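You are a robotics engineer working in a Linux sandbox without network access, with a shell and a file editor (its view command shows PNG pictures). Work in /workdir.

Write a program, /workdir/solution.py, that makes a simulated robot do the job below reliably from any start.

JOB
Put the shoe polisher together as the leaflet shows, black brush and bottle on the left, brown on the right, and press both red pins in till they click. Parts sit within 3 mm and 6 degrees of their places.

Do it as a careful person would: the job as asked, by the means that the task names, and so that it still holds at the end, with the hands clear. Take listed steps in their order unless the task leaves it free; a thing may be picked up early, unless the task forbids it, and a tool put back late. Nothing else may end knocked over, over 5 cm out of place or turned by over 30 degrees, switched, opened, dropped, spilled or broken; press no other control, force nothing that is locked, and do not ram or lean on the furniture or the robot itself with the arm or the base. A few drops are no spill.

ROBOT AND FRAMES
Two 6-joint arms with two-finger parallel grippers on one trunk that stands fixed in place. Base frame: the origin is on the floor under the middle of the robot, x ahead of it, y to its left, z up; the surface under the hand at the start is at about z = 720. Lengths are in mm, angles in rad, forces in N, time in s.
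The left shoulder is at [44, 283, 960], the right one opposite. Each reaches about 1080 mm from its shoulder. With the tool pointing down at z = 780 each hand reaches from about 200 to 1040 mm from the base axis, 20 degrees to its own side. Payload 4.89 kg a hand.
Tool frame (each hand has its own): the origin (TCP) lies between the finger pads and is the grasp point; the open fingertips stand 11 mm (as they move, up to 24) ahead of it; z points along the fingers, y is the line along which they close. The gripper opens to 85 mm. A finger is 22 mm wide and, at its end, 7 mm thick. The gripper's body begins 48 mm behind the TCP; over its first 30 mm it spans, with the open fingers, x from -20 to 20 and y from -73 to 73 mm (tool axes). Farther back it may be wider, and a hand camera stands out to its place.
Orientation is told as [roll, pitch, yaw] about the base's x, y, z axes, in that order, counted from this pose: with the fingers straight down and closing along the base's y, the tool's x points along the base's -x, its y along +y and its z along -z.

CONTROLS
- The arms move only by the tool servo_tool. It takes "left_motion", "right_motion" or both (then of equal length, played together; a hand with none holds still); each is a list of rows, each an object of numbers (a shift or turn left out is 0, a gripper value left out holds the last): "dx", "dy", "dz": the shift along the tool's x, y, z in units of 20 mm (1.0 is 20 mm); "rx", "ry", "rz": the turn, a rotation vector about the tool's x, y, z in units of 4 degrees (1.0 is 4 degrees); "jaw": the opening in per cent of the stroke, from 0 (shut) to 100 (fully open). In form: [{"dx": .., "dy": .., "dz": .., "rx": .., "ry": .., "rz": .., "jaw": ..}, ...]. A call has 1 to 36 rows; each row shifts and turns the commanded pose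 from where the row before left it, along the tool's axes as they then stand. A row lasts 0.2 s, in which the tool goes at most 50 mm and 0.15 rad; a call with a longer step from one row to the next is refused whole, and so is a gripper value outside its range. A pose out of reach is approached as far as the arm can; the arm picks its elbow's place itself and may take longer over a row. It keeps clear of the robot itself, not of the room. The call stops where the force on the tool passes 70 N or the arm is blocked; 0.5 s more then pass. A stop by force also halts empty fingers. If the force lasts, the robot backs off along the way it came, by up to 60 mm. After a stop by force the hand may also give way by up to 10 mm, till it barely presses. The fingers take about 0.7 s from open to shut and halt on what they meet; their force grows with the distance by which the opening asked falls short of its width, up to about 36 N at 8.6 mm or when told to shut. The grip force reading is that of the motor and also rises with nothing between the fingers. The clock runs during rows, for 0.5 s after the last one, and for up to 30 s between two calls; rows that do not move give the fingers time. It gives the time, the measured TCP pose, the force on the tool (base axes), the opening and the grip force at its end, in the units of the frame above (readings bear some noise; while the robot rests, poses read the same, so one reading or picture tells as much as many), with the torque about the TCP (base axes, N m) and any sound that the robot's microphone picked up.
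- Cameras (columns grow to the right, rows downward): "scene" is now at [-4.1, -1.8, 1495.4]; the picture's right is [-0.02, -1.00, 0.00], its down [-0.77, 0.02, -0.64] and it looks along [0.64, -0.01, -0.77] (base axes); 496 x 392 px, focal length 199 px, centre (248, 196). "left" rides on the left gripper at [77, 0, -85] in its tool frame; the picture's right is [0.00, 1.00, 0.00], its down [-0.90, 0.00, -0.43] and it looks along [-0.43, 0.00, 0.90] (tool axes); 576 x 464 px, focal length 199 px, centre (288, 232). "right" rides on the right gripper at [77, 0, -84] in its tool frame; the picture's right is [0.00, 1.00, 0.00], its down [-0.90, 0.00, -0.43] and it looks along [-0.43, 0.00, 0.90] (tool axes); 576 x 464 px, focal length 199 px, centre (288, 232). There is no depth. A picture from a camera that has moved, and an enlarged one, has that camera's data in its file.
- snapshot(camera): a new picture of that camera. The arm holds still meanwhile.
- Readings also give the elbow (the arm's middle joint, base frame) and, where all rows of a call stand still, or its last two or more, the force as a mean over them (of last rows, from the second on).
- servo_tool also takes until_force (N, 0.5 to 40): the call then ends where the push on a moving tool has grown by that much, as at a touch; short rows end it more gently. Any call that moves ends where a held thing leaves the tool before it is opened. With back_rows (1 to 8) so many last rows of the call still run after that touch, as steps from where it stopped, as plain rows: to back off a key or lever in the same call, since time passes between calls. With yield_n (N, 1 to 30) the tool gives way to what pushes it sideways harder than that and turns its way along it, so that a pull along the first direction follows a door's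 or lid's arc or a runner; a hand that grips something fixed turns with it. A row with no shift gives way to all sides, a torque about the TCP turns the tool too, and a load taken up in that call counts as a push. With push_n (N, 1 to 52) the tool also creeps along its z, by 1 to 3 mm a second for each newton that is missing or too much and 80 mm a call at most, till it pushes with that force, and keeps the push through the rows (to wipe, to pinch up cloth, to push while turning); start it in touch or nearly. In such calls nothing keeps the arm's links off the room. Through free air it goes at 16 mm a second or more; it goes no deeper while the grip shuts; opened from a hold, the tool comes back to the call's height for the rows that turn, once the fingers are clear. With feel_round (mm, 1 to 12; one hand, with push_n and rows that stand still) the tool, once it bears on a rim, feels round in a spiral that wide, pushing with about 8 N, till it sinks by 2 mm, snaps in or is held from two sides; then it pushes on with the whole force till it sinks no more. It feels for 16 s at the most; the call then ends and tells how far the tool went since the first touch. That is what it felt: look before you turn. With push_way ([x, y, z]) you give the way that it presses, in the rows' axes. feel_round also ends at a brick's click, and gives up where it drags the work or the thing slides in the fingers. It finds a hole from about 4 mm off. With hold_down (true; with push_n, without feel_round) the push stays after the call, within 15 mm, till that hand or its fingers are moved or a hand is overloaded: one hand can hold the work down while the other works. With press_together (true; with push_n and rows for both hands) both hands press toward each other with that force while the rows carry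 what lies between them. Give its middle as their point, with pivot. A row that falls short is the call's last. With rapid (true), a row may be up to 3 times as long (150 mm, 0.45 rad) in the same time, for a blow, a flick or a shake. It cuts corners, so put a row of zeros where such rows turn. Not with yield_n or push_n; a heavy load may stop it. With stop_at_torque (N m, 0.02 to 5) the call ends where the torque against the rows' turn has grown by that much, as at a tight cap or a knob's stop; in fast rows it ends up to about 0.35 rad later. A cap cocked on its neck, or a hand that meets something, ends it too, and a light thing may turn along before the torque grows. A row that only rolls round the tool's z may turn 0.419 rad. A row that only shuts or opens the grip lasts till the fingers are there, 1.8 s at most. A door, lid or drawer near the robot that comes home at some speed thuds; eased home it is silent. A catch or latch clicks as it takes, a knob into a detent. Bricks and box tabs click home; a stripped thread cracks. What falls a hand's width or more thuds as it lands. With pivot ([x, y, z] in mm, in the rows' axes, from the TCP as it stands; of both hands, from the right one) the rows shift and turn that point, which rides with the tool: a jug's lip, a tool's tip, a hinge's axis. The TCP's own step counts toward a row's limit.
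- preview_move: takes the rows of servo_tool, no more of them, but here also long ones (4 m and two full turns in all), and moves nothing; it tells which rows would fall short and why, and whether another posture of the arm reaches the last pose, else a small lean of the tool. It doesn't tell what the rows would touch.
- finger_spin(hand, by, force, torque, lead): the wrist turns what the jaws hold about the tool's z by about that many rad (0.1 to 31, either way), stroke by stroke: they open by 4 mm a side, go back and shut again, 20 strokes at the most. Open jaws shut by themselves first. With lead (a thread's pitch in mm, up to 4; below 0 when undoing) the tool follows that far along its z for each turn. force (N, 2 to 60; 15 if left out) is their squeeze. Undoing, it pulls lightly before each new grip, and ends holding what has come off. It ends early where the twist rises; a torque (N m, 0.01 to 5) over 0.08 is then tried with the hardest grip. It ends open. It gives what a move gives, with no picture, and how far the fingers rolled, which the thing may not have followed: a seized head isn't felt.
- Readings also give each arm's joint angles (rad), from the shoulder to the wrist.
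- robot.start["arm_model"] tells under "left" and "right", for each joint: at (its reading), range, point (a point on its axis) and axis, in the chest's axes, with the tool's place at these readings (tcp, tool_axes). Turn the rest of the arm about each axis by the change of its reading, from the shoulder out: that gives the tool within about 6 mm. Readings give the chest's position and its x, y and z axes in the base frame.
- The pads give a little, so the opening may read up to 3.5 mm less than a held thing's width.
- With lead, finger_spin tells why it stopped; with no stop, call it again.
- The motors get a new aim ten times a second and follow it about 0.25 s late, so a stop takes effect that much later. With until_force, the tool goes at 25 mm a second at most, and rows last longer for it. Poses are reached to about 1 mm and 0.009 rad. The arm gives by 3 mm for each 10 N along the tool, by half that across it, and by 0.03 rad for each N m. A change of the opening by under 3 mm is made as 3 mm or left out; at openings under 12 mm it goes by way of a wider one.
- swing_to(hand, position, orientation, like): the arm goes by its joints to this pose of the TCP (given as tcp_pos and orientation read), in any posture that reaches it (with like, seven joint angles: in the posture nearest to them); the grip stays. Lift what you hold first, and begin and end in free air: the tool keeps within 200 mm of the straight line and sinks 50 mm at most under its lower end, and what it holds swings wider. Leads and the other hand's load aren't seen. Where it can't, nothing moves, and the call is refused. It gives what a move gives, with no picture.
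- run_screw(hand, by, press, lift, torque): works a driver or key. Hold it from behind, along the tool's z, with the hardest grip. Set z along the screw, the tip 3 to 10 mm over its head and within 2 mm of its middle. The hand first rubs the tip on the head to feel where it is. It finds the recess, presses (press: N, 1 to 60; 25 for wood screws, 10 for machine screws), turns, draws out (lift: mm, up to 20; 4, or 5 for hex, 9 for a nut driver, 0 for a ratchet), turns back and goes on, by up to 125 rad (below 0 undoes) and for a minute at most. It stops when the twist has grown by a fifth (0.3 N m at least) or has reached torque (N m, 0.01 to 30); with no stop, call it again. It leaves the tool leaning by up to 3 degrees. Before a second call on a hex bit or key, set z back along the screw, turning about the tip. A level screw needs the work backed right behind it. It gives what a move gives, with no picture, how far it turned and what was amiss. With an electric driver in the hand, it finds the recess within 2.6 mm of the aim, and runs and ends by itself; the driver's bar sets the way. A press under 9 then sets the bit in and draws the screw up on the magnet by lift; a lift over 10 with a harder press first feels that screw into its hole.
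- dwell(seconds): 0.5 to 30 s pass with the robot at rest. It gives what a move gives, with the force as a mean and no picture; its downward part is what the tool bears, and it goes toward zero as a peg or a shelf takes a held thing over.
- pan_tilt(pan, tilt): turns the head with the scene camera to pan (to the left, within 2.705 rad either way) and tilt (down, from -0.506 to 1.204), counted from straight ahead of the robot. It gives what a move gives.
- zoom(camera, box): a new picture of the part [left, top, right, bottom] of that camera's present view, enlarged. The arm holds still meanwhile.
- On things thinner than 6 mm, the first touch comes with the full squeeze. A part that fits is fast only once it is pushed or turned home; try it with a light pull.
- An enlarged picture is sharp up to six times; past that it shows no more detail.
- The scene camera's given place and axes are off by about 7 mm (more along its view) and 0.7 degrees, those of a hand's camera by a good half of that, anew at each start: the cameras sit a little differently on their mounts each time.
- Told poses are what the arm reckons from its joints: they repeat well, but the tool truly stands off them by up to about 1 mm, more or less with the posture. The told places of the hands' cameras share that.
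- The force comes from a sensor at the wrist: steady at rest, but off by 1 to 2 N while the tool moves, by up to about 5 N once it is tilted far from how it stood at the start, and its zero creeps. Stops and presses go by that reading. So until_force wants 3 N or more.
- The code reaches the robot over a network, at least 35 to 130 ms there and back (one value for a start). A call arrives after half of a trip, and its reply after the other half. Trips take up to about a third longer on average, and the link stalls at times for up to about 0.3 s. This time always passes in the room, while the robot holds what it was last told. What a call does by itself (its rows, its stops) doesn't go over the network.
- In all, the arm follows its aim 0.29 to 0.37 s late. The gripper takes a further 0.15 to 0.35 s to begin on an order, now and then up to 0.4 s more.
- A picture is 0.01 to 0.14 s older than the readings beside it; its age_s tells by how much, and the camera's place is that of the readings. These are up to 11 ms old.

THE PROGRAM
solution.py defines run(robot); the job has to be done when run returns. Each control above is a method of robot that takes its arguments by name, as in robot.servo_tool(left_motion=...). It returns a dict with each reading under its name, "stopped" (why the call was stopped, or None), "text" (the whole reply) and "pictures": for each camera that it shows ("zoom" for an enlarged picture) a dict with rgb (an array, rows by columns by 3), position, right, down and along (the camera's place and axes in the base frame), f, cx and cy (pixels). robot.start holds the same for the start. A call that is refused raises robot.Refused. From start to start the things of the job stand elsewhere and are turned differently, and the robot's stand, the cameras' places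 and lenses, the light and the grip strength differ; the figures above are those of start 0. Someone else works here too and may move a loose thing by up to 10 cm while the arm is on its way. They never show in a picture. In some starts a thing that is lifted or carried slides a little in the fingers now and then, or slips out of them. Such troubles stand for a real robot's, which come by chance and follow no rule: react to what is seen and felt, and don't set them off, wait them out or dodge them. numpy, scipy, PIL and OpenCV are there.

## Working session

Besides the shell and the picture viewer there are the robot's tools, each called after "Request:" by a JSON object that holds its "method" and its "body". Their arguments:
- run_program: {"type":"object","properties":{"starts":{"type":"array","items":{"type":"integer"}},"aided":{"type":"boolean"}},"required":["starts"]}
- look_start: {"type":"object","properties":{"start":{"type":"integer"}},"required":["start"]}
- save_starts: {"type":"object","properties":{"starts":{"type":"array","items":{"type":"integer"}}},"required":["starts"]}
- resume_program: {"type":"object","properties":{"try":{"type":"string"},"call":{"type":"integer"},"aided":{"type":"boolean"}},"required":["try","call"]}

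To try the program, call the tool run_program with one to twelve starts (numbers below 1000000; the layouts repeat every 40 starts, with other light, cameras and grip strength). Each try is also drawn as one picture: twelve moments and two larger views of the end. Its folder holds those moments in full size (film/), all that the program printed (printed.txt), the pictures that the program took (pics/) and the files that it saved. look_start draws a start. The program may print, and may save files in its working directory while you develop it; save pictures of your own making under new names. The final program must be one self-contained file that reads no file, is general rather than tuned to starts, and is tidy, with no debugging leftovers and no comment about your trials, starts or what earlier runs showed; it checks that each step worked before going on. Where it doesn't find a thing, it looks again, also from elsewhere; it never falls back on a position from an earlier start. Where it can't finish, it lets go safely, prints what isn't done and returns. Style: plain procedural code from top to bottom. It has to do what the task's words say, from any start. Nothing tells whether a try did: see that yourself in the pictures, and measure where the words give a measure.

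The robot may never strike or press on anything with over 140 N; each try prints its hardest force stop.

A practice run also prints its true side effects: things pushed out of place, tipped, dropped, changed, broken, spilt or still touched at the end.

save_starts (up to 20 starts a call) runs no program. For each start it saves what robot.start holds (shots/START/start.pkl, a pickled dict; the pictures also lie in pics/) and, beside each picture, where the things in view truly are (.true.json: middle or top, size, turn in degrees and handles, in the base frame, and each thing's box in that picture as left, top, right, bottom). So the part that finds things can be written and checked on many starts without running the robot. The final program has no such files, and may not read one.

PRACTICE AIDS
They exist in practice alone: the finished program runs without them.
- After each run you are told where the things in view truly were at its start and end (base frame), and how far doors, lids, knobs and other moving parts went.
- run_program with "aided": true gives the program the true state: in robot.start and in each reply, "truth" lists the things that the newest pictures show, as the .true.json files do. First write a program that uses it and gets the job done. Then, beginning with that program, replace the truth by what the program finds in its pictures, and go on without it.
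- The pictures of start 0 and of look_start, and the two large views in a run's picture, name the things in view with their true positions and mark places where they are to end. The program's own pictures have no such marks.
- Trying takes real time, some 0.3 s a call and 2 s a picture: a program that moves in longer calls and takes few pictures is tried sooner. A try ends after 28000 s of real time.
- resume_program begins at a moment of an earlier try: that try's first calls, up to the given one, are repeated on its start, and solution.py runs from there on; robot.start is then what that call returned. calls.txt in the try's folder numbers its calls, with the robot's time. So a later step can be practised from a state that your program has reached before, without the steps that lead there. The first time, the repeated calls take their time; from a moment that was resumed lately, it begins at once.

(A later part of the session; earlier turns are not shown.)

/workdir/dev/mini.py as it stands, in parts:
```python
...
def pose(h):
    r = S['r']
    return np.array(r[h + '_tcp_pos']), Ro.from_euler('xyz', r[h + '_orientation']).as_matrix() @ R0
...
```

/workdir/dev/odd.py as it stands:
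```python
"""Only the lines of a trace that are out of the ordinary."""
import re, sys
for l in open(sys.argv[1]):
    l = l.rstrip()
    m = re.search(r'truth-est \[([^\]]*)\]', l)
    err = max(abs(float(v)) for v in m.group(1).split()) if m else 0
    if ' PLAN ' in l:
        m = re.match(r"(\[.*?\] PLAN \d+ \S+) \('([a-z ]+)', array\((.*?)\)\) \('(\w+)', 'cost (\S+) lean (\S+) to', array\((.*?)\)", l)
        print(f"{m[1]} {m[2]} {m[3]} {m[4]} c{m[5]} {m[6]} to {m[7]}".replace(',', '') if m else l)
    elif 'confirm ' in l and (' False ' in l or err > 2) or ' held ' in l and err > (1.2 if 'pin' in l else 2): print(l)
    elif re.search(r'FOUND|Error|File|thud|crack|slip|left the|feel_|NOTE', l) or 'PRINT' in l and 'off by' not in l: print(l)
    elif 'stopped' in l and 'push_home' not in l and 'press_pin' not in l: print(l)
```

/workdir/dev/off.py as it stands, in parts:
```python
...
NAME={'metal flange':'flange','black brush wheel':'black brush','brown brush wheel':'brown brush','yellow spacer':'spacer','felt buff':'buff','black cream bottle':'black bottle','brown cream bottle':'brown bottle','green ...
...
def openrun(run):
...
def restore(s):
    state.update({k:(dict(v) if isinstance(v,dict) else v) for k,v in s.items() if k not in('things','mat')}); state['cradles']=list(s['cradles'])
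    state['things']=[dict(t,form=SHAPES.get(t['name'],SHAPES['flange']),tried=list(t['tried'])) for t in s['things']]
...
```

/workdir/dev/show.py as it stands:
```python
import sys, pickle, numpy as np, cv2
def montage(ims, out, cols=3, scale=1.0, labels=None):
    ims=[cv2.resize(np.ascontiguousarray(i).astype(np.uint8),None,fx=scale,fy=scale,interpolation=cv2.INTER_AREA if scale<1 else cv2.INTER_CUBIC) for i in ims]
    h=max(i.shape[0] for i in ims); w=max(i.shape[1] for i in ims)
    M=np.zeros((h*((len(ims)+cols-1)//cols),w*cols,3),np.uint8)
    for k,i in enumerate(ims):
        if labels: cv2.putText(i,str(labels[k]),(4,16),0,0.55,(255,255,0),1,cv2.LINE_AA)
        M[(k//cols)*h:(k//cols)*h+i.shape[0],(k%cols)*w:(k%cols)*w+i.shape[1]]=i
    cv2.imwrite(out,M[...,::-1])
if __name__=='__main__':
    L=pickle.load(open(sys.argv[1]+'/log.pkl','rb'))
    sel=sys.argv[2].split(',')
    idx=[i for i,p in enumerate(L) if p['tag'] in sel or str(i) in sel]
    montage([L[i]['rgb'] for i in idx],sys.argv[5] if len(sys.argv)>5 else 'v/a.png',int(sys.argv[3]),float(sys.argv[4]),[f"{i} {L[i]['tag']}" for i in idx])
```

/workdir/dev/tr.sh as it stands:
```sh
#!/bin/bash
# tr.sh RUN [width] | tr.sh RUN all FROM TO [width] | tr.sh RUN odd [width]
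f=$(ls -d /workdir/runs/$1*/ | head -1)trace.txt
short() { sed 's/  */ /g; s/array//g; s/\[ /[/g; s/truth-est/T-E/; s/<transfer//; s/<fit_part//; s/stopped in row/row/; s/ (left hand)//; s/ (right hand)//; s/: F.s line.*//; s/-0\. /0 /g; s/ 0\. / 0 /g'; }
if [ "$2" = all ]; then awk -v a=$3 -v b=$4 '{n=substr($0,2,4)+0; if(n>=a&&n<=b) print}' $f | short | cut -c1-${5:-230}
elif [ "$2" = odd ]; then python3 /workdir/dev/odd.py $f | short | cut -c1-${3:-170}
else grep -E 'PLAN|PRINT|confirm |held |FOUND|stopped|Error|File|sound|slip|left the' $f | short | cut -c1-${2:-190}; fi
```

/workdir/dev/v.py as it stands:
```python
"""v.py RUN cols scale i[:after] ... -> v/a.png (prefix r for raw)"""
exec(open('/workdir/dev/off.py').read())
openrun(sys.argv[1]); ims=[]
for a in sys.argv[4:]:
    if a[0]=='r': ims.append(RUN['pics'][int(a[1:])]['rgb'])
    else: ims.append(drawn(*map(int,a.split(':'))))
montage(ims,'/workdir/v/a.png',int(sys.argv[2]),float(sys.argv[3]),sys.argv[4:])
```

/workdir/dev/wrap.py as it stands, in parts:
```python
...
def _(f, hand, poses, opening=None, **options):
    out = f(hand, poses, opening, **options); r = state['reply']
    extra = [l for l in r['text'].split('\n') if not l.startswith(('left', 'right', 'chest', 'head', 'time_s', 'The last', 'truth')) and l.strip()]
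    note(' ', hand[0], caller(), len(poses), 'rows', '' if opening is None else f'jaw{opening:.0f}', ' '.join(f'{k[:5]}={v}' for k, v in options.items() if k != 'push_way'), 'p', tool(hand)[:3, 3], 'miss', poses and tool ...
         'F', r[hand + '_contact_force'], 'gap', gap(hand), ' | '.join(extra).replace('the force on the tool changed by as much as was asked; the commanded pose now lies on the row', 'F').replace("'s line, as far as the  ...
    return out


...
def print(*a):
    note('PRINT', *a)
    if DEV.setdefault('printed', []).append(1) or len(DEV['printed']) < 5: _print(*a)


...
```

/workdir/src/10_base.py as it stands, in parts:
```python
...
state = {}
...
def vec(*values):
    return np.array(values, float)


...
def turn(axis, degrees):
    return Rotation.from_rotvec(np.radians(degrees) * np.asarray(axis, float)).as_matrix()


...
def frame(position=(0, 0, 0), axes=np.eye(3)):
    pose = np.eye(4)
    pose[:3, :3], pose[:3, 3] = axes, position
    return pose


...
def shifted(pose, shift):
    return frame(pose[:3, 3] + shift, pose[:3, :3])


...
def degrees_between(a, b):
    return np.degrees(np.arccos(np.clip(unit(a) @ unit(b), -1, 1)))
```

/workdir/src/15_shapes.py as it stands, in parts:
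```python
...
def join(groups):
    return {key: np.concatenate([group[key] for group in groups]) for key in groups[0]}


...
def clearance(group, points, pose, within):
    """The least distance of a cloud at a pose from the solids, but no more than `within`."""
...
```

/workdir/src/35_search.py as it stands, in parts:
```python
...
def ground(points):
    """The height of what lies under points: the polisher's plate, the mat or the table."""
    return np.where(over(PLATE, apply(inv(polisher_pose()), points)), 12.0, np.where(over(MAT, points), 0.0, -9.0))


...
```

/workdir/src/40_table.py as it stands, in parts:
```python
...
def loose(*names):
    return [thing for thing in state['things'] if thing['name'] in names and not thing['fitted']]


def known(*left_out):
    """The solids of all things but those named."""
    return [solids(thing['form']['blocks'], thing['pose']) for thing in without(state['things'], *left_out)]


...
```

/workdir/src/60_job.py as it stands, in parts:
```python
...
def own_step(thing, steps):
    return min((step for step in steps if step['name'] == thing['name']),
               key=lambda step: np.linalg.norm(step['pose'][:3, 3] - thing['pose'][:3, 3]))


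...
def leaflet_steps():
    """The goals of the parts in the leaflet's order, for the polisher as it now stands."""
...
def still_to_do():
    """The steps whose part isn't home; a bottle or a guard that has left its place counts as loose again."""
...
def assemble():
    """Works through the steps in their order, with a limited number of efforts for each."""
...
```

```bash
cd /workdir && sed -i "s/if not l.startswith(('left',/if not l.startswith(('stops so far', 'left',/" dev/wrap.py; for r in 33 136 137 138; do echo == $r; grep -E 'NOTE polisher|NOTE bumped|NOTE lay_down' runs/043_start$r/trace.txt | sed 's/  */ /g' | cut -c1-130 | head -8; done; dev/tr.sh 043_start137 odd 170 | grep -v 'stops so far' | awk '{n=substr($1,2)+0; if(n>600&&n<775) print}'
```

```text
== 33
[ 105 215.4] NOTE polisher ([0.0, 0.0, 0.0], 0.0) -> ([0.07, 0.2, 0.0], 0.09) [([750.0, -20.0, 777.0], -90.0)] assemble<_run_code<
[ 152 316.4] NOTE bumped left
[ 174 343.0] NOTE polisher ([2.18, -0.28, 0.0], -0.09) -> ([2.11, -0.1, 0.0], -0.05) [([752.0, -20.0, 777.0], -90.0)] keep_watch<a
[ 272 556.3] NOTE bumped right
[ 416 849.6] NOTE polisher ([2.11, -0.1, 0.0], -0.05) -> ([2.86, -0.09, 0.0], -0.03) [([753.0, -20.0, 777.0], -90.0)] assemble<_ru
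[ 448 923.2] NOTE bumped right
[ 472 955.5] NOTE polisher ([4.94, -0.07, 0.0], 0.13) -> ([4.68, 0.05, 0.0], 0.07) [([755.0, -20.0, 777.0], -90.0)] keep_watch<ass
[ 539 1087.2] NOTE polisher ([4.68, 0.05, 0.0], 0.07) -> ([4.73, 0.11, 0.0], 0.13) [([755.0, -20.0, 777.0], -90.0)] assemble<_run_
== 136
[ 109 226.0] NOTE polisher ([0.0, 0.0, 0.0], 0.0) -> ([0.03, -0.02, 0.0], 0.0) [] assemble<_run_code<_run_module_as_main
[ 179 372.2] NOTE bumped left
[ 202 401.4] NOTE polisher ([2.95, -0.05, 0.0], -0.4) -> ([2.57, -0.15, 0.0], -0.25) [] keep_watch<assemble<_run_code
[ 326 670.7] NOTE bumped right
[ 363 735.1] NOTE polisher ([5.15, 0.13, 0.0], -0.13) -> ([4.73, 0.16, 0.0], -0.09) [] keep_watch<assemble<_run_code
[ 464 931.4] NOTE polisher ([4.73, 0.16, 0.0], -0.09) -> ([4.9, 0.2, 0.0], -0.05) [] assemble<_run_code<_run_module_as_main
[ 499 1009.6] NOTE bumped right
[ 588 1200.6] NOTE polisher ([4.9, 0.2, 0.0], -0.05) -> ([6.34, 0.45, 0.0], -0.02) [] assemble<_run_code<_run_module_as_main
== 137
[ 104 207.3] NOTE polisher ([0.0, 0.0, 0.0], 0.0) -> ([-0.05, -0.09, 0.0], 0.03) [] assemble<_run_code<_run_module_as_main
[ 164 335.5] NOTE bumped left
[ 186 361.2] NOTE polisher ([3.13, -0.34, 0.0], -0.26) -> ([2.77, -0.46, 0.0], -0.13) [] keep_watch<assemble<_run_code
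[ 226 455.0] NOTE bumped left
[ 232 469.3] NOTE polisher stands False
[ 232 469.3] NOTE lay_down 
[ 264 519.6] NOTE polisher ([10.75, -1.06, 0.0], -0.69) -> ([10.5, -1.24, 0.0], -0.56) [] keep_watch<assemble<_run_code
[ 422 871.1] NOTE polisher stands True
== 138
[ 102 206.7] NOTE polisher ([0.0, 0.0, 0.0], 0.0) -> ([-0.12, -0.15, 0.0], 0.14) [] assemble<_run_code<_run_module_as_main
[ 160 332.2] NOTE bumped left
[ 182 359.0] NOTE polisher ([2.61, -0.46, 0.0], -0.15) -> ([2.15, -0.52, 0.0], -0.04) [] keep_watch<assemble<_run_code
[ 222 449.3] NOTE bumped left
[ 259 513.0] NOTE polisher ([4.41, -0.8, 0.0], -0.22) -> ([3.88, -0.59, 0.0], -0.11) [] keep_watch<assemble<_run_code
[ 360 725.5] NOTE polisher stands True
[ 451 907.2] NOTE polisher ([3.88, -0.59, 0.0], -0.11) -> ([4.02, -0.74, 0.0], -0.16) [] assemble<_run_code<_run_module_as_main
[ 478 955.9] NOTE bumped right
[607 1227.6] PLAN 14 0.0s brown bottle [-121.9 -147. 37.6] right c-0.1 0/0 to [15. -29.8 115.1]
[653 1311.3] NOTE polisher ([15.18, -0.79, 0.0], -0.35) -> ([15.25, -1.02, 0.0], -0.36) [] assemble<_run_code<_run_module_as_main
[657 1316.6] PLAN 15 0.4s guard [128.5 183.6 10.1] left c1.6 31/30 to [54. 114.7 74. ]
[661 1324.8] confirm guard [267, 268] True mark 0.91 [140.3 182.4 8. ] moved [11.8 -1.1 -2.2] axis [-70. 49. 51.] (T-E [-0.3 2.6 1. ] tilt 59)
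[670 1343.9] PRINT The guard slipped out of the fingers.
[670 1343.9] NOTE forget None ['guard'] transfer<carry_out<assemble
[674 1348.2] NOTE search 0
[685 1373.6] FOUND 10.2s missing {}
[693 1399.6] PLAN 17 0.0s guard [127.7 -244.7 60.2] right c0.2 1/0 to [52.5 -117.3 74. ]
[710 1452.6] r bring_home<carry_out 2 rows push_=10.0 feel_=4 p [34.2 -116.1 158. ] miss [-4.3 -0.4 -3.1] F [0.2, -2.7, 6.3] gap 36.1 the right tool went since the first 
[734 1498.7] NOTE no plan 18 guard
[734 1498.7] NOTE look again guard [173. 184. 36.7] 0.79 loosen<assemble<_run_code
[742 1514.7] NOTE no plan 19 guard
[742 1514.7] NOTE shove False ['guard'] loosen<assemble<_run_code
[742 1514.7] NOTE look again guard [173. 184. 36.6] 0.80 loosen<assemble<_run_code
[765 1550.5] NOTE polisher ([15.25, -1.02, 0.0], -0.36) -> ([15.23, -0.92, 0.0], -0.36) [] assemble<_run_code<_run_module_as_main
[769 1555.7] NOTE no plan 20 guard
[769 1555.7] NOTE shove False ['guard'] loosen<assemble<_run_code
[769 1555.7] NOTE look again guard [172.7 184. 36.7] 0.79 loosen<assemble<_run_code
[773 1565.1] NOTE second_opinion
[773 1565.1] NOTE search 1
```

```bash
cd /workdir && export OMP_NUM_THREADS=1; grep -E "confirm guard" runs/043_start137/trace.txt | sed 's/  */ /g' | cut -c1-170 | sed -n '3,9p'
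```

```text
[ 689 1392.6] confirm guard [278, 279] True mark 0.73 [173. 184. 36.7] moved [ 0. -0.1 -0.2] axis [99. 9. -7.] (truth-est [ 0. -0. 0.3] tilt 93)
[ 697 1406.7] confirm guard [283, 284] True mark 0.78 [ 132.7 -244.4 59.9] moved [ 5. 0.2 -0.3] axis [ -1. 1. 100.] (truth-est [ 0.3 -0.6 0.1] tilt 2)
[ 729 1493.3] confirm guard [291, 292] True mark 0.86 [ 50.2 -116.7 73.5] moved [-1.7 -0.2 -1.6] axis [ -4. 0. 100.] (truth-est [-0.2 -0.3 0.5] tilt 3)
[ 738 1507.7] confirm guard [296, 297] True mark 0.74 [173. 184. 36.6] moved [ 0. 0. -0.1] axis [99. 9. -7.] (truth-est [ 0. -0. 0.4] tilt 93)
[ 746 1524.1] confirm guard [301, 302] True mark 0.74 [172.7 184. 36.7] moved [-0.3 0. 0.2] axis [99. 9. -7.] (truth-est [ 0.3 -0. 0.3] tilt 93)
[ 773 1565.1] confirm guard [318, 319] True mark 0.74 [172.9 184.2 36.6] moved [ 0.2 0.2 -0.1] axis [99. 9. -6.] (truth-est [ 0.1 -0.2 0.4] tilt 93)
[ 805 1620.3] confirm guard [336, 337] True mark 0.74 [172.7 184. 37. ] moved [-0.2 -0.2 0.3] axis [99. 9. -6.] (truth-est [0.3 0. 0. ] tilt 93)
```

```bash
cd /workdir && export OMP_NUM_THREADS=1; timeout 200 python3 dev/v.py 043_start137 3 0.8 278:280 279:280 296:298 297:298 r274 r275
```

```text
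(no output)
```

View /workdir/v/a.png

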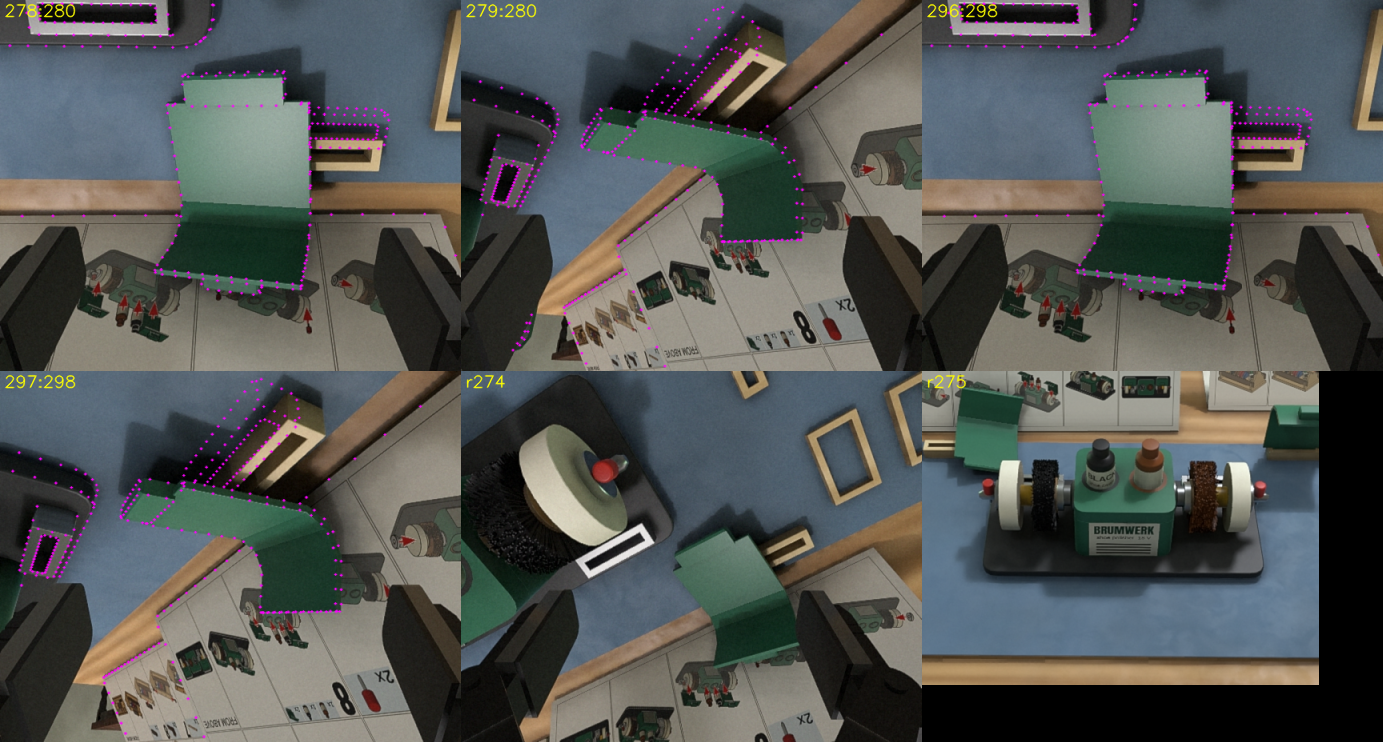

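```bash
cd /workdir && export OMP_NUM_THREADS=1 && cp -r src v/src_ctx10a && cat > dev/t_drop.py <<'E'
"""t_drop.py RUN PLAN NAME REST COUNT [seed]: plans the recovery of a part dropped at random."""
exec(open('/workdir/dev/off.py').read())
run,k,name,rest,count=sys.argv[1:6]; R=openrun(run); rng=np.random.default_rng(int(sys.argv[6]) if len(sys.argv)>6 else 0)
def lean_of(p): return degrees_between(p[:3,2],-Z)
class Done(Exception): pass
def carry_out(thing,job):
    d=f"{job['hand'][0]}{job['cost']:.1f}/{lean_of(job['pick']):.0f}/{lean_of(job['put']):.0f}"
    if 'number' in job['goal']:
        thing['fitted']=job['goal']['number']; thing['pose']=job['goal']['final']
        if thing is me: out.append('OK '+d); raise Done
    else: out.append(f"[{thing['name'][:2]} {d} up{job['to'][2,:3].round(1)}]"); thing['pose']=job['to']
    return True
def fake(hand,*T,**k): state['aim'][hand]=T[-1]
move=fake; travel=lambda hand,end,**k: fake(hand,end) or True; use=lambda h:None; tool=lambda h:state['aim'][h]
def look_again(t):
    out.append(f"<{t['pose'][:2,3].round()}>")
    if len(out)>6: raise Done
keep_watch=lambda:None; search=lambda l:None; measure_polisher=lambda:None; second_opinion=lambda n:None
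bad=0
for n in range(int(count)):
    restore(R['plans'][int(k)]); me=loose(name)[0]; form=me['form']; group=join(known(me)+state['cradles'])
    while True:
        p=vec(rng.uniform(-200,215),rng.uniform(-420,420),0); pose=frame(p+Z*ground(p),turn(Z,rng.uniform(0,360)))@form['rests'][int(rest)]
        if clearance(group,form['cloud'],shifted(pose,0.5*Z),3)>0: break
    me['pose']=pose; me['tried']=[]; out=[]; t=time.time()
    for other in loose(name)[1:]: other['fitted']=own_step(other,still_to_do())['number']; other['pose']=leaflet_steps()[other['fitted']-1]['final']
    try: assemble()
    except Done: pass
    ok=bool(me['fitted']); bad+=not ok
    if not ok or len(out)>2 or '-v' in sys.argv: print(n,p[:2].round(),'z',pose[:3,2].round(1),*out,f'{time.time()-t:.0f}s',flush=True)
print(name,'rest',rest,'failed',bad,'of',count)
E
dev/tr.sh 040_start128 odd 120 | grep PLAN | tail -4; (timeout 560 python3 dev/t_drop.py 040_start128 16 guard 2 24 > v/d2.txt 2>&1 &  timeout 560 python3 dev/t_drop.py 040_start128 16 guard 3 24 > v/d3.txt 2>&1; wait); cut -c1-200 v/d2.txt v/d3.txt
```

```text
[459 924.3] PLAN 14 0.0s brown bottle [-140.9 -290.2 37.7] right c-0.1 0/0 to [0. -29. 115.1]
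[489 982.6] PLAN 15 0.2s guard [-139. 30.3 7.2] left c1.5 44/20 to [38. 116. 74.]
[519 1044.9] PLAN 16 1.5s guard [126.8 -251.4 2.5] right c0.7 0/5 to [-140. -240. 7.7]
[542 1088.4] PLAN 17 0.1s guard [-139.6 -241.4 6.9] right c1.5 44/20 to [38. -116. 74.]
0 [-193.  263.] z [ 0.9 -0.5  0. ] <[-193.  263.]> <[-193.  263.]> <[-193.  263.]> <[-193.  263.]> <[-193.  263.]> <[-193.  263.]> <[-193.  263.]> 1s
1 [188. 265.] z [1. 0. 0.] <[188. 265.]> <[188. 265.]> <[188. 265.]> <[188. 265.]> <[188. 265.]> <[188. 265.]> <[188. 265.]> 1s
4 [-156.  108.] z [ 0.9 -0.4  0. ] <[-156.  108.]> <[-169.  130.]> <[-169.  170.]> <[-169.  185.]> <[-169.  200.]> <[-169.  215.]> <[-169.  230.]> 1s
7 [185. 393.] z [1.  0.1 0. ] <[185. 393.]> <[185. 393.]> <[185. 393.]> <[185. 393.]> <[185. 393.]> <[185. 393.]> <[185. 393.]> 1s
11 [-188.  184.] z [1.  0.1 0. ] <[-188.  184.]> <[-178.  195.]> <[-178.  210.]> OK l7.0/60/30 7s
13 [136.  51.] z [-0.2  1.   0. ] <[136.  51.]> <[136.  66.]> <[136.  81.]> OK l8.4/60/30 7s
14 [ 198. -110.] z [-0.9 -0.3  0. ] <[ 198. -110.]> <[ 198. -110.]> <[ 198. -110.]> <[ 198. -110.]> <[ 198. -110.]> <[ 198. -110.]> <[ 198. -110.]> 1s
15 [141. -71.] z [ 0.5 -0.9  0. ] <[141. -71.]> <[148. -47.]> <[148. -32.]> <[148. -17.]> <[148.  -2.]> <[148.  13.]> <[148.  28.]> 1s
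16 [-196. -113.] z [0.9 0.5 0. ] <[-196. -113.]> <[-196. -113.]> <[-196. -113.]> <[-196. -113.]> <[-196. -113.]> <[-196. -113.]> <[-196. -113.]> 1s
17 [ 192. -313.] z [ 0.7 -0.8  0. ] <[ 192. -313.]> <[ 192. -313.]> <[ 192. -313.]> <[ 192. -313.]> <[ 192. -313.]> <[ 192. -313.]> <[ 192. -313.]> 1s
19 [166.   9.] z [-0.6  0.8  0. ] <[166.   9.]> <[166. -51.]> <[166. -91.]> <[ 166. -106.]> <[166. -91.]> <[ 166. -106.]> <[166. -91.]> 1s
20 [198. 358.] z [-0. -1.  0.] <[198. 358.]> <[198. 358.]> <[198. 358.]> <[198. 358.]> <[198. 358.]> <[198. 358.]> <[198. 358.]> 1s
23 [163. -23.] z [ 0.9 -0.5  0. ] <[163. -23.]> <[163. -63.]> <[163. -78.]> <[163. -63.]> <[163. -78.]> <[163. -63.]> <[163. -78.]> 1s
guard rest 2 failed 11 of 24
0 [-193.  263.] z [-0.5 -0.9  0. ] <[-193.  263.]> <[-193.  263.]> <[-193.  263.]> <[-193.  263.]> <[-193.  263.]> <[-193.  263.]> <[-193.  263.]> 1s
1 [188. 265.] z [ 0. -1.  0.] <[188. 265.]> <[188. 265.]> <[188. 265.]> <[188. 265.]> <[188. 265.]> <[188. 265.]> <[188. 265.]> 1s
2 [-127.  305.] z [-0.3  1.   0. ] <[-127.  305.]> <[-127.  345.]> <[-127.  360.]> <[-137.  399.]> <[-137.  414.]> <[-134.  428.]> <[-149.  428.]> 1s
3 [-148.  143.] z [-0.8  0.6  0. ] <[-148.  143.]> <[-155.  167.]> <[-155.  182.]> <[-155.  197.]> <[-155.  212.]> <[-155.  227.]> <[-151.  242.]> 1s
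4 [207. 156.] z [-0.8  0.6  0. ] <[207. 156.]> <[207. 156.]> <[207. 156.]> <[207. 156.]> <[207. 156.]> <[207. 156.]> <[207. 156.]> 1s
5 [-165.  279.] z [-1.  -0.2  0. ] <[-165.  279.]> <[-169.  294.]> <[-169.  279.]> <[-169.  294.]> <[-169.  279.]> <[-169.  294.]> <[-169.  279.]> 1s
6 [-101.  316.] z [ 0.4 -0.9  0. ] <[-101.  316.]> <[-101.  376.]> <[-86. 380.]> <[-65. 393.]> <[-65. 418.]> <[-125.  418.]> <[-149.  424.]> 1s
7 [-117.  371.] z [0.7 0.7 0. ] <[-117.  371.]> <[-102.  429.]> <[-117.  429.]> <[-102.  429.]> <[-117.  429.]> <[-102.  429.]> <[-117.  429.]> 1s
8 [-156.  108.] z [-0.4 -0.9  0. ] <[-156.  108.]> <[-167.  147.]> <[-167.  162.]> <[-167.  177.]> <[-167.  192.]> <[-167.  207.]> <[-167.  222.]> 1s
9 [-17. 382.] z [0. 1. 0.] <[-17. 382.]> <[-32. 382.]> <[-28. 396.]> <[-41. 389.]> <[-35. 413.]> <[-49. 409.]> <[-45. 424.]> 2s
10 [194. -34.] z [-1. -0.  0.] <[194. -34.]> <[194. -34.]> <[194. -34.]> <[194. -34.]> <[194. -34.]> <[194. -34.]> <[194. -34.]> 1s
11 [ 187. -323.] z [-1.   0.1  0. ] <[ 187. -323.]> <[ 187. -323.]> <[ 187. -323.]> <[ 187. -323.]> <[ 187. -323.]> <[ 187. -323.]> <[ 187. -323.]> 1s
12 [185. 393.] z [ 0.1 -1.   0. ] <[185. 393.]> <[185. 393.]> <[185. 393.]> <[185. 393.]> <[185. 393.]> <[185. 393.]> <[185. 393.]> 1s
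13 [158. 404.] z [-0.3 -1.   0. ] <[158. 404.]> <[151. 417.]> <[151. 402.]> <[151. 417.]> <[151. 402.]> <[151. 417.]> <[151. 402.]> 1s
14 [-138.  397.] z [-0.6 -0.8  0. ] <[-138.  397.]> <[-110.  425.]> <[-125.  425.]> <[-110.  425.]> <[-125.  425.]> <[-110.  425.]> <[-125.  425.]> 1s
15 [141. -17.] z [ 1.  -0.1  0. ] <[141. -17.]> <[149.  -4.]> <[149.  11.]> <[149.  26.]> <[149.  41.]> <[149.  56.]> <[149.  71.]> 1s
16 [133. 356.] z [1.  0.1 0. ] <[133. 356.]> <[120. 348.]> <[105. 348.]> <[129. 342.]> <[118. 352.]> <[133. 349.]> <[118. 349.]> 1s
17 [-183.  195.] z [-0.7  0.8  0. ] <[-183.  195.]> <[-168.  195.]> <[-153.  195.]> <[-143.  205.]> <[-143.  220.]> <[-139.  235.]> <[-139.  250.]> 1s
18 [-188.  184.] z [ 0.1 -1.   0. ] <[-188.  184.]> <[-173.  184.]> <[-158.  184.]> <[-148.  195.]> <[-144.  209.]> <[-144.  224.]> <[-144.  239.]> 1s
19 [-173.  287.] z [ 0.4 -0.9  0. ] <[-173.  287.]> <[-158.  287.]> <[-158.  302.]> <[-165.  315.]> <[-169.  300.]> <[-165.  315.]> <[-169.  300.]> 1s
20 [ 169. -230.] z [ 0.7 -0.7  0. ] <[ 169. -230.]> <[ 169. -215.]> <[ 162. -191.]> <[ 158. -177.]> <[ 128. -125.]> <[144. -67.]> <[148. -52.]> 1s
21 [136.  51.] z [1.  0.2 0. ] <[136.  51.]> <[146.  89.]> <[146. 104.]> <[146. 119.]> <[146. 134.]> <[146. 119.]> <[146. 134.]> 1s
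22 [-29. 267.] z [-0.7  0.7  0. ] <[-29. 267.]> <[-67. 278.]> <[-67. 263.]> <[-127.  263.]> <[-143.  321.]> <[-143.  336.]> <[-147.  350.]> 1s
23 [ 198. -110.] z [-0.3  0.9  0. ] <[ 198. -110.]> <[ 198. -110.]> <[ 198. -110.]> <[ 198. -110.]> <[ 198. -110.]> <[ 198. -110.]> <[ 198. -110.]> 1s
guard rest 3 failed 24 of 24
```

```bash
cd /workdir && ls && wc -l src/* && cat build.sh && cat dev/t_drop.py
```

```text
build.sh
dev
mont.py
pics
runs
shots
solution.py
src
start0
v
    96 src/10_base.py
   276 src/15_shapes.py
   116 src/20_motion.py
   199 src/30_fit.py
   210 src/35_search.py
   380 src/40_table.py
   285 src/50_plan.py
   651 src/60_job.py
  2213 total
#!/bin/bash
# ./build.sh [dev]
cd /workdir; cat src/*.py | sed -e :a -e '/^\n*$/{$d;N;ba' -e '}' > solution.py
[ "$1" = dev ] && cat dev/wrap.py >> solution.py
[ -n "$2" ] && cat "$2" >> solution.py
python3 -c "import ast;ast.parse(open('solution.py').read())"; wc -l solution.py
"""t_drop.py RUN PLAN NAME REST COUNT [seed]: plans the recovery of a part dropped at random."""
exec(open('/workdir/dev/off.py').read())
run,k,name,rest,count=sys.argv[1:6]; R=openrun(run); rng=np.random.default_rng(int(sys.argv[6]) if len(sys.argv)>6 else 0)
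def lean_of(p): return degrees_between(p[:3,2],-Z)
class Done(Exception): pass
def carry_out(thing,job):
    d=f"{job['hand'][0]}{job['cost']:.1f}/{lean_of(job['pick']):.0f}/{lean_of(job['put']):.0f}"
    if 'number' in job['goal']:
        thing['fitted']=job['goal']['number']; thing['pose']=job['goal']['final']
        if thing is me: out.append('OK '+d); raise Done
    else: out.append(f"[{thing['name'][:2]} {d} up{job['to'][2,:3].round(1)}]"); thing['pose']=job['to']
    return True
def fake(hand,*T,**k): state['aim'][hand]=T[-1]
move=fake; travel=lambda hand,end,**k: fake(hand,end) or True; use=lambda h:None; tool=lambda h:state['aim'][h]
def look_again(t):
    out.append(f"<{t['pose'][:2,3].round()}>")
    if len(out)>6: raise Done
keep_watch=lambda:None; search=lambda l:None; measure_polisher=lambda:None; second_opinion=lambda n:None
bad=0
for n in range(int(count)):
    restore(R['plans'][int(k)]); me=loose(name)[0]; form=me['form']; group=join(known(me)+state['cradles'])
    while True:
        p=vec(rng.uniform(-200,215),rng.uniform(-420,420),0); pose=frame(p+Z*ground(p),turn(Z,rng.uniform(0,360)))@form['rests'][int(rest)]
        if clearance(group,form['cloud'],shifted(pose,0.5*Z),3)>0: break
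    me['pose']=pose; me['tried']=[]; out=[]; t=time.time()
    for other in loose(name)[1:]: other['fitted']=own_step(other,still_to_do())['number']; other['pose']=leaflet_steps()[other['fitted']-1]['final']
    try: assemble()
    except Done: pass
    ok=bool(me['fitted']); bad+=not ok
    if not ok or len(out)>2 or '-v' in sys.argv: print(n,p[:2].round(),'z',pose[:3,2].round(1),*out,f'{time.time()-t:.0f}s',flush=True)
print(name,'rest',rest,'failed',bad,'of',count)
```

```bash
cd /workdir && cat src/50_plan*
```

```text
# ---------------------------------------------------------------- planning

MOST_LEAN = 62
STAND_OFF = 55.0
CRUISE = 100.0
TABLE_FRONT = -225.0


def pinch(point, closing, pointing, width, across, deep, cost):
    """A grip whose point of contact lies `across` from the pads' middle and `deep` behind the fingertips."""
    axes = np.c_[np.cross(closing, pointing), closing, pointing]
    pose = frame(point - axes @ vec(across, 0, fingertip(width) - deep), axes)
    return {'pose': pose, 'entry': pose, 'point': point, 'width': width, 'cost': cost}


def askew(grip, axis, degrees):
    """A grip that is entered a little aslant; the part squares itself as the fingers shut."""
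    about = frame(grip['point'], grip['pose'][:3, :3])
    return dict(grip, entry=about @ frame(axes=turn(axis, degrees)) @ inv(about) @ grip['pose'],
                cost=grip['cost'] + 1 + 0.1 * abs(degrees))


def pinches(point, closing, pointing, width, leans, offsets, depths, cost=0.0):
    """Grips that lean about the closing direction; central and deep ones cost least."""
    return [pinch(point, sign * closing, turn(closing, lean) @ pointing, width, across, deep,
                  cost + 0.04 * abs(across) + 0.08 * (max(depths) - deep))
            for sign in (1, -1) for lean in leans for across in offsets for deep in depths]


@lru_cache(maxsize=None)
def grips(name):
    form, centre = SHAPES[name], np.zeros(3)
    if form['kind'] == 'ring' and form['radius'] > 30:
        found = pinches(centre, Z, X, form['thickness'], (0,), (0,), (-16, -21, -26))
        chord = vec(np.sqrt(form['radius'] ** 2 - 40.3 ** 2), 0, 18.5 - form['thickness'] / 2)
        found += [pinch(chord, Y, turn(Y, lean) @ -Z, 80, 11, 0, 4.0) for lean in (35, 45)]
    elif form['kind'] == 'ring':
        width = 1.94 * form['radius']
        offsets = (0, 5, -5, 8, -8, 9.5, -9.5, 11, -11)
        found = pinches(centre, Y, X, width, (0, 7, -7, 14, -14, 25, -25), offsets, (3, 5, 8))
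        found += pinches(centre, Y, X, width, (45, -45), (0, 7, -7, 9, -9), (2, 4, 6), 0.5)
        found += pinches(centre, Y, X, width, (90, -90), (0,), (2.5, 6), 0.5)
    elif form['kind'] == 'pin':
        found = pinches(centre, Y, -Z, 14, (35, 45, 55), (5, -5, 7, -7, 8.5, -8.5), (2.5, 3.3, 4, 5))
        found += pinches(centre, Y, -Z, 14, (0, 90), (0, 7, -7), (3, 5), 0.3)
        found += pinches(-4 * Z, Y, -Z, 14, (125, 135), (0, 3, -3), (2, 3), 0.3)
        found += pinches(-10 * Z, Z, X, 36, (0,), (0, 4, -4, 7, -7), (3, 4.5), 1.0)
    elif form['kind'] == 'bottle':
        found = pinches(6 * Z, Y, -Z, 33.5, (0, 20, 35, 50), (0,), (3, 10))
        found += pinches(29 * Z, Y, -Z, 20, (0, 25, 45), (0,), (6,), 1.0)
    else:
        handle, tongue = form['blocks'][-1]['pose'][:3, 3], form['blocks'][-2]['pose'][:3, 3]
        found = pinches(handle, Y, -Z, 36, range(-30, 91, 10), (0, 4, -4, 7, -7, 9, -9), (2, 3.5, 5.5))
        found += pinches(handle, X, -Z, 14, (0, 45, -45), (0,), (-2, 5.5), 0.6)
        found += pinches(tongue, Y, -X, 60, range(-20, 71, 10), (0, 4, -4, 8, -8), (0, 2, 4), 1.0)
        coarse = pinches(handle, Y, -Z, 36, range(-30, 91, 15), (0, 6, -6), (4,))
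        coarse += pinches(tongue, Y, -X, 60, range(-20, 71, 15), (0, 6, -6), (3,), 1.0)
        found += [askew(grip, axis, sign * degrees) for grip in coarse for sign in (1, -1)
                  for axis, degrees in ((X, 8), (X, 16), (Z, 14))]
    body = solids(form['blocks'])
    return [grip for grip in found if clearance(body, hand_cloud(wider(grip, 6)), grip['pose'], 2) > 0.8]


def wider(grip, extra):
    return min(grip['width'] + extra, 85)


@lru_cache(maxsize=None)
def hand_cloud(opening):
    """Points on the hand's surface in the tool frame, closer together on the fingers."""
    points = []
    for piece in gripper_shape(opening):
        spacing = 4 if piece['half'][1] < 4 else 9 if piece['pose'][2, 3] > -70 else 16
        points += [solids([piece])['corners'][0], apply(piece['pose'], block_skin(piece, spacing)[:, :3]),
                   apply(piece['pose'], block_edges(piece, spacing)[:, 0])]
    return cloud(np.unique(np.vstack(points).round(2), axis=0))


def room(hand, poses, opening, group, within=8.0):
    """The least distance of hand and arm from a group of solids; -99 where a pose is out of reach."""
    least = within
    for pose in poses:
        arm = posture(hand, pose)
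        if not arm:
            return -99.0
        least = min(clearance(group, hand_cloud(opening), pose, least), distance(group, arm['joints']).min() - 58)
        if least < -1:
            break
    return least


def load_room(form, poses, group, within=8.0):
    return min(clearance(group, form['cloud'], pose, within) for pose in poses)


def backed(pose, length):
    return shifted(pose, -length * pose[:3, 2])


def twins(form, pose):
    """The poses in which a shape looks the same."""
    if form['kind'] == 'guard':
        return [pose]
    flips = (0, 180) if form['kind'] == 'ring' else (0,)
    level = pose[:3, :3]
    if abs(pose[2, 2]) < 0.9:
        level = level @ exp(Z * np.arctan2(-pose[2, 1], -pose[2, 0]))
    return np.array([frame(pose[:3, 3], level @ turn(X, flip) @ turn(Z, spin))
                     for flip in flips for spin in range(0, 360, 15)])


def stances(places, hold, like=None):
    """(cost, the part's pose, the tool's pose) for each way to hold a part so, the most upright first."""
    tools = np.asarray(places) @ hold
    leans = np.degrees(np.arccos(np.clip(-tools[:, 2, 2], -1, 1)))
    camera_inward = tools[:, 0, 0] - tools[:, 1, 0] * np.sign(tools[:, 1, 3])
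    costs = (leans / 50) ** 2 + 2 * tools[:, 2, 1] ** 2 + 0.05 * camera_inward
    if like is not None:
        costs += 0.5 * np.linalg.norm(tools[:, :3, :3] - like[:3, :3], axis=(1, 2))
    return [(costs[k], places[k], tools[k]) for k in np.argsort(costs) if leans[k] < MOST_LEAN]


def tightness(space):
    return np.inf if space < -1 else 4 * max(0.7 - space, 0) + 0.3 * max(2.5 - space, 0) + 0.04 * (8 - space)


def cheapest(options, judge):
    """The best of options that come sorted by a lower bound of their cost."""
    best = {'cost': np.inf}
    for bound, *option in options:
        if bound + 0.25 >= best['cost']:
            break
        result = judge(*option)
        if result and bound + result['cost'] < best['cost']:
            best = dict(result, cost=bound + result['cost'])
    return best if best['cost'] < np.inf else None


def best_lift(hand, pose, opening, ways, around, enough):
    """(room, way) of the first way up on which the hand has enough room, or else of the roomiest."""
    tried = []
    for way in ways:
        tried.append((room(hand, [shifted(pose, way * length) for length in (10, 20, 30)], opening, around), way))
        if tried[-1][0] >= enough:
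            break
    return max(tried, key=lambda pair: pair[0])


def plan_pick(hand, thing, grip, options, lifts, around):
    """Where to take a thing with this grip, how wide to open for it, and which way to lift it."""
    everything = join([around, solids(thing['form']['blocks'], thing['pose'])])

    def judge(place, pose):
        closed = room(hand, [pose], grip['width'], around)
        if closed < -1 or not posture(hand, shifted(pose, 30 * Z)):
            return None
        way_in = [backed(pose, length) for length in (0, 7, 16, 30, STAND_OFF)]
        space, opening = max((room(hand, way_in, wider(grip, extra), everything) + 0.02 * extra, wider(grip, extra))
                             for extra in ((16, 8) if grip['entry'] is grip['pose'] else (24, 16)))
        if space < -0.7:
            return None
        above, lift = best_lift(hand, pose, grip['width'], lifts, around, min(closed, 2.5))
        failures = sum(was == hand and np.linalg.norm(tried[:3, 3] - pose[:3, 3]) < 12 and
                       np.linalg.norm(tried[:3, :3] - pose[:3, :3]) < 0.4 for was, tried in thing['tried'])
        cost = tightness(min(closed, space - 0.3, above)) + 2.5 * failures
        return {'cost': cost, 'from': place, 'pick': pose, 'opening': opening, 'lift': lift}

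    return cheapest(options, judge)


def plan_put(hand, form, goal, grip, options, around):
    """How to bring a part home with this grip and get the fingers away again."""
    everything = join([around, solids(form['blocks'], goal['pose'])])

    def judge(place, pose):
        way_in = [shifted(pose, -goal['way'] * length) for length in np.linspace(0, goal['travel'], 5)]
        closed = room(hand, way_in, grip['width'], around)
        if closed < -1 or not posture(hand, shifted(way_in[-1], 25 * Z)):
            return None
        way_out = [backed(pose, length) for length in (0, 7, 16, 30, STAND_OFF)]
        space, opening = max((room(hand, way_out, wider(grip, extra), everything) + 0.02 * extra, wider(grip, extra))
                             for extra in (12, 7, 4.5))
        return {'cost': tightness(min(closed, space + 1)), 'to': place, 'put': pose, 'release': opening}

    return cheapest(options, judge)


def lift_ways(thing, *left_out):
    """The directions in which a thing comes free of the others, the steepest first."""
    form, pose, group = thing['form'], thing['pose'], join(known(thing, *left_out))
    if form['kind'] != 'ring' and pose[2, 2] > 0.97 and load_room(form, [pose], group) < -2:
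        return [Z]
    slanted = [unit(Z + slant * turn(Z, angle) @ X) for slant in (0.6, 2) for angle in range(0, 360, 45)]
    return [way for way in [Z] + slanted * (not cradle(form, pose))
            if load_room(form, [shifted(pose, way * length) for length in (8, 16, 30, 45)], group) > 0.5]


def blocked(thing, goal, left_out=()):
    """The loose things that lie in the way of a part as it goes home."""
    way_in = [shifted(goal['pose'], -goal['way'] * length) for length in np.linspace(0, goal['travel'], 5)]
    return [other for other in without(loose(*PARTS), thing, *left_out)
            if load_room(thing['form'], way_in, solids(other['form']['blocks'], other['pose'])) < 3]


def plan(thing, goal, left_out=(), hands=HANDS, like=None):
    """The best hand and grip for taking a thing to its goal, or None.

    Without a goal only the pick is planned. A pick near the pose `like` is preferred.
    """
    form, lifts = thing['form'], lift_ways(thing, *left_out)
    if not lifts or goal and blocked(thing, goal, left_out):
        return None
    around, sources = obstacles(thing, *left_out), twins(form, thing['pose'])
    end = goal['pose'] if goal else thing['pose']
    targets, options = twins(form, end), []
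    for grip in grips(thing['name']):
        picks = stances(sources, grip['entry'], like)
        puts = picks and (stances(targets, grip['pose']) if goal else [(0.0,)])
        for hand in hands if puts else ():
            across = max(-SIDE[hand] * (thing['pose'][1, 3] + end[1, 3]), 0) / 300
            options.append((grip['cost'] + across + picks[0][0] + puts[0][0], hand, grip, picks, puts))

    def judge(hand, grip, picks, puts):
        pick = plan_pick(hand, thing, grip, picks, lifts, around)
        put = pick and (plan_put(hand, form, goal, grip, puts, around) if goal else {'cost': 0.0})
        return put and {**pick, **put, 'hand': hand, 'grip': grip, 'goal': goal,
                        'cost': pick['cost'] - picks[0][0] + put['cost'] - puts[0][0]}

    return cheapest(sorted(options, key=lambda option: option[0]), judge)


def route(hand, end, opening, load=None):
    """Way points to a pose that keep the hand and its load off everything, after how much room they lack.

    A load also keeps away from the table's front edge, and is carried lower than an empty hand.
    """
    start, group = state['aim'][hand], join([obstacles(*[load[0]] if load else []), arm_solids(other_hand(hand))])
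    home = apply(inv(state['base'][hand]), SHOULDER * (1, SIDE[hand], 1))

    def space(pose):
        least = room(hand, [pose], opening, group, 22)
        if not load:
            return least
        inland = (pose @ load[1])[0, 3] - TABLE_FRONT
        return min(least, load_room(load[0]['form'], [pose @ load[1]], group, 22), max(inland / 5, 10))

    def lowest(pose):
        points = hand_cloud(opening)['bunches'].reshape(-1, 3)
        return apply(pose, np.vstack([points, apply(load[1], load[0]['form']['hull'])]) if load else points)[:, 2].min()

    ends = [(pose[:3, 3], max(space(pose), 0)) for pose in (start, end)]
    far = apart(start, end) > 130
    rises = [max(CRUISE * (0.6 if load else 1) - lowest(pose), 0) * far for pose in (start, end)]
    ways = [(height, pull) for pull in (0, 70, 140) for height in (0, 40, 80, 130, 190)]
    best = (-np.inf, [end])
    for height, pull in ways if max(rises) else [(None, 0)] + ways:
        points = [end]
        if height is not None:
            level = min(start[2, 3] + rises[0], end[2, 3] + rises[1]) + height
            points = [shifted(pose, max(level - pose[2, 3], rise) * Z + pull * unit((home - pose[:3, 3]) * (1, 1, 0)))
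                      for pose, rise in zip((start, end), rises)] + points
        worst = 0.0
        for first, second in zip([start] + points, points):
            for pose in between(hand, first, second, 16):
                wanted = min([20.0] + [near - 1 + 0.1 * max(np.linalg.norm(pose[:3, 3] - spot) - 40, 0) +
                                       0.4 * np.linalg.norm(pose[:2, 3] - spot[:2]) for spot, near in ends])
                worst = min(worst, space(pose) - wanted)
                if worst <= best[0]:
                    break
        if worst > best[0]:
            best = (worst, points)
        if worst > -0.5:
            break
    return best


def travel(hand, end, opening=None, load=None):
    """Goes to a pose by a free way; tells whether it got there."""
    widest = round(max(gap(hand), opening or 0))
    stopped = move(hand, *route(hand, end, widest, load)[1], opening=opening, rest=2)
    if not stopped and close(end, tool(hand), 15, 0.1) and not close(end, tool(hand), 2.5, 0.02):
        stopped = move(hand, end, rest=1)
    return not stopped and close(end, tool(hand), 4, 0.04)
```

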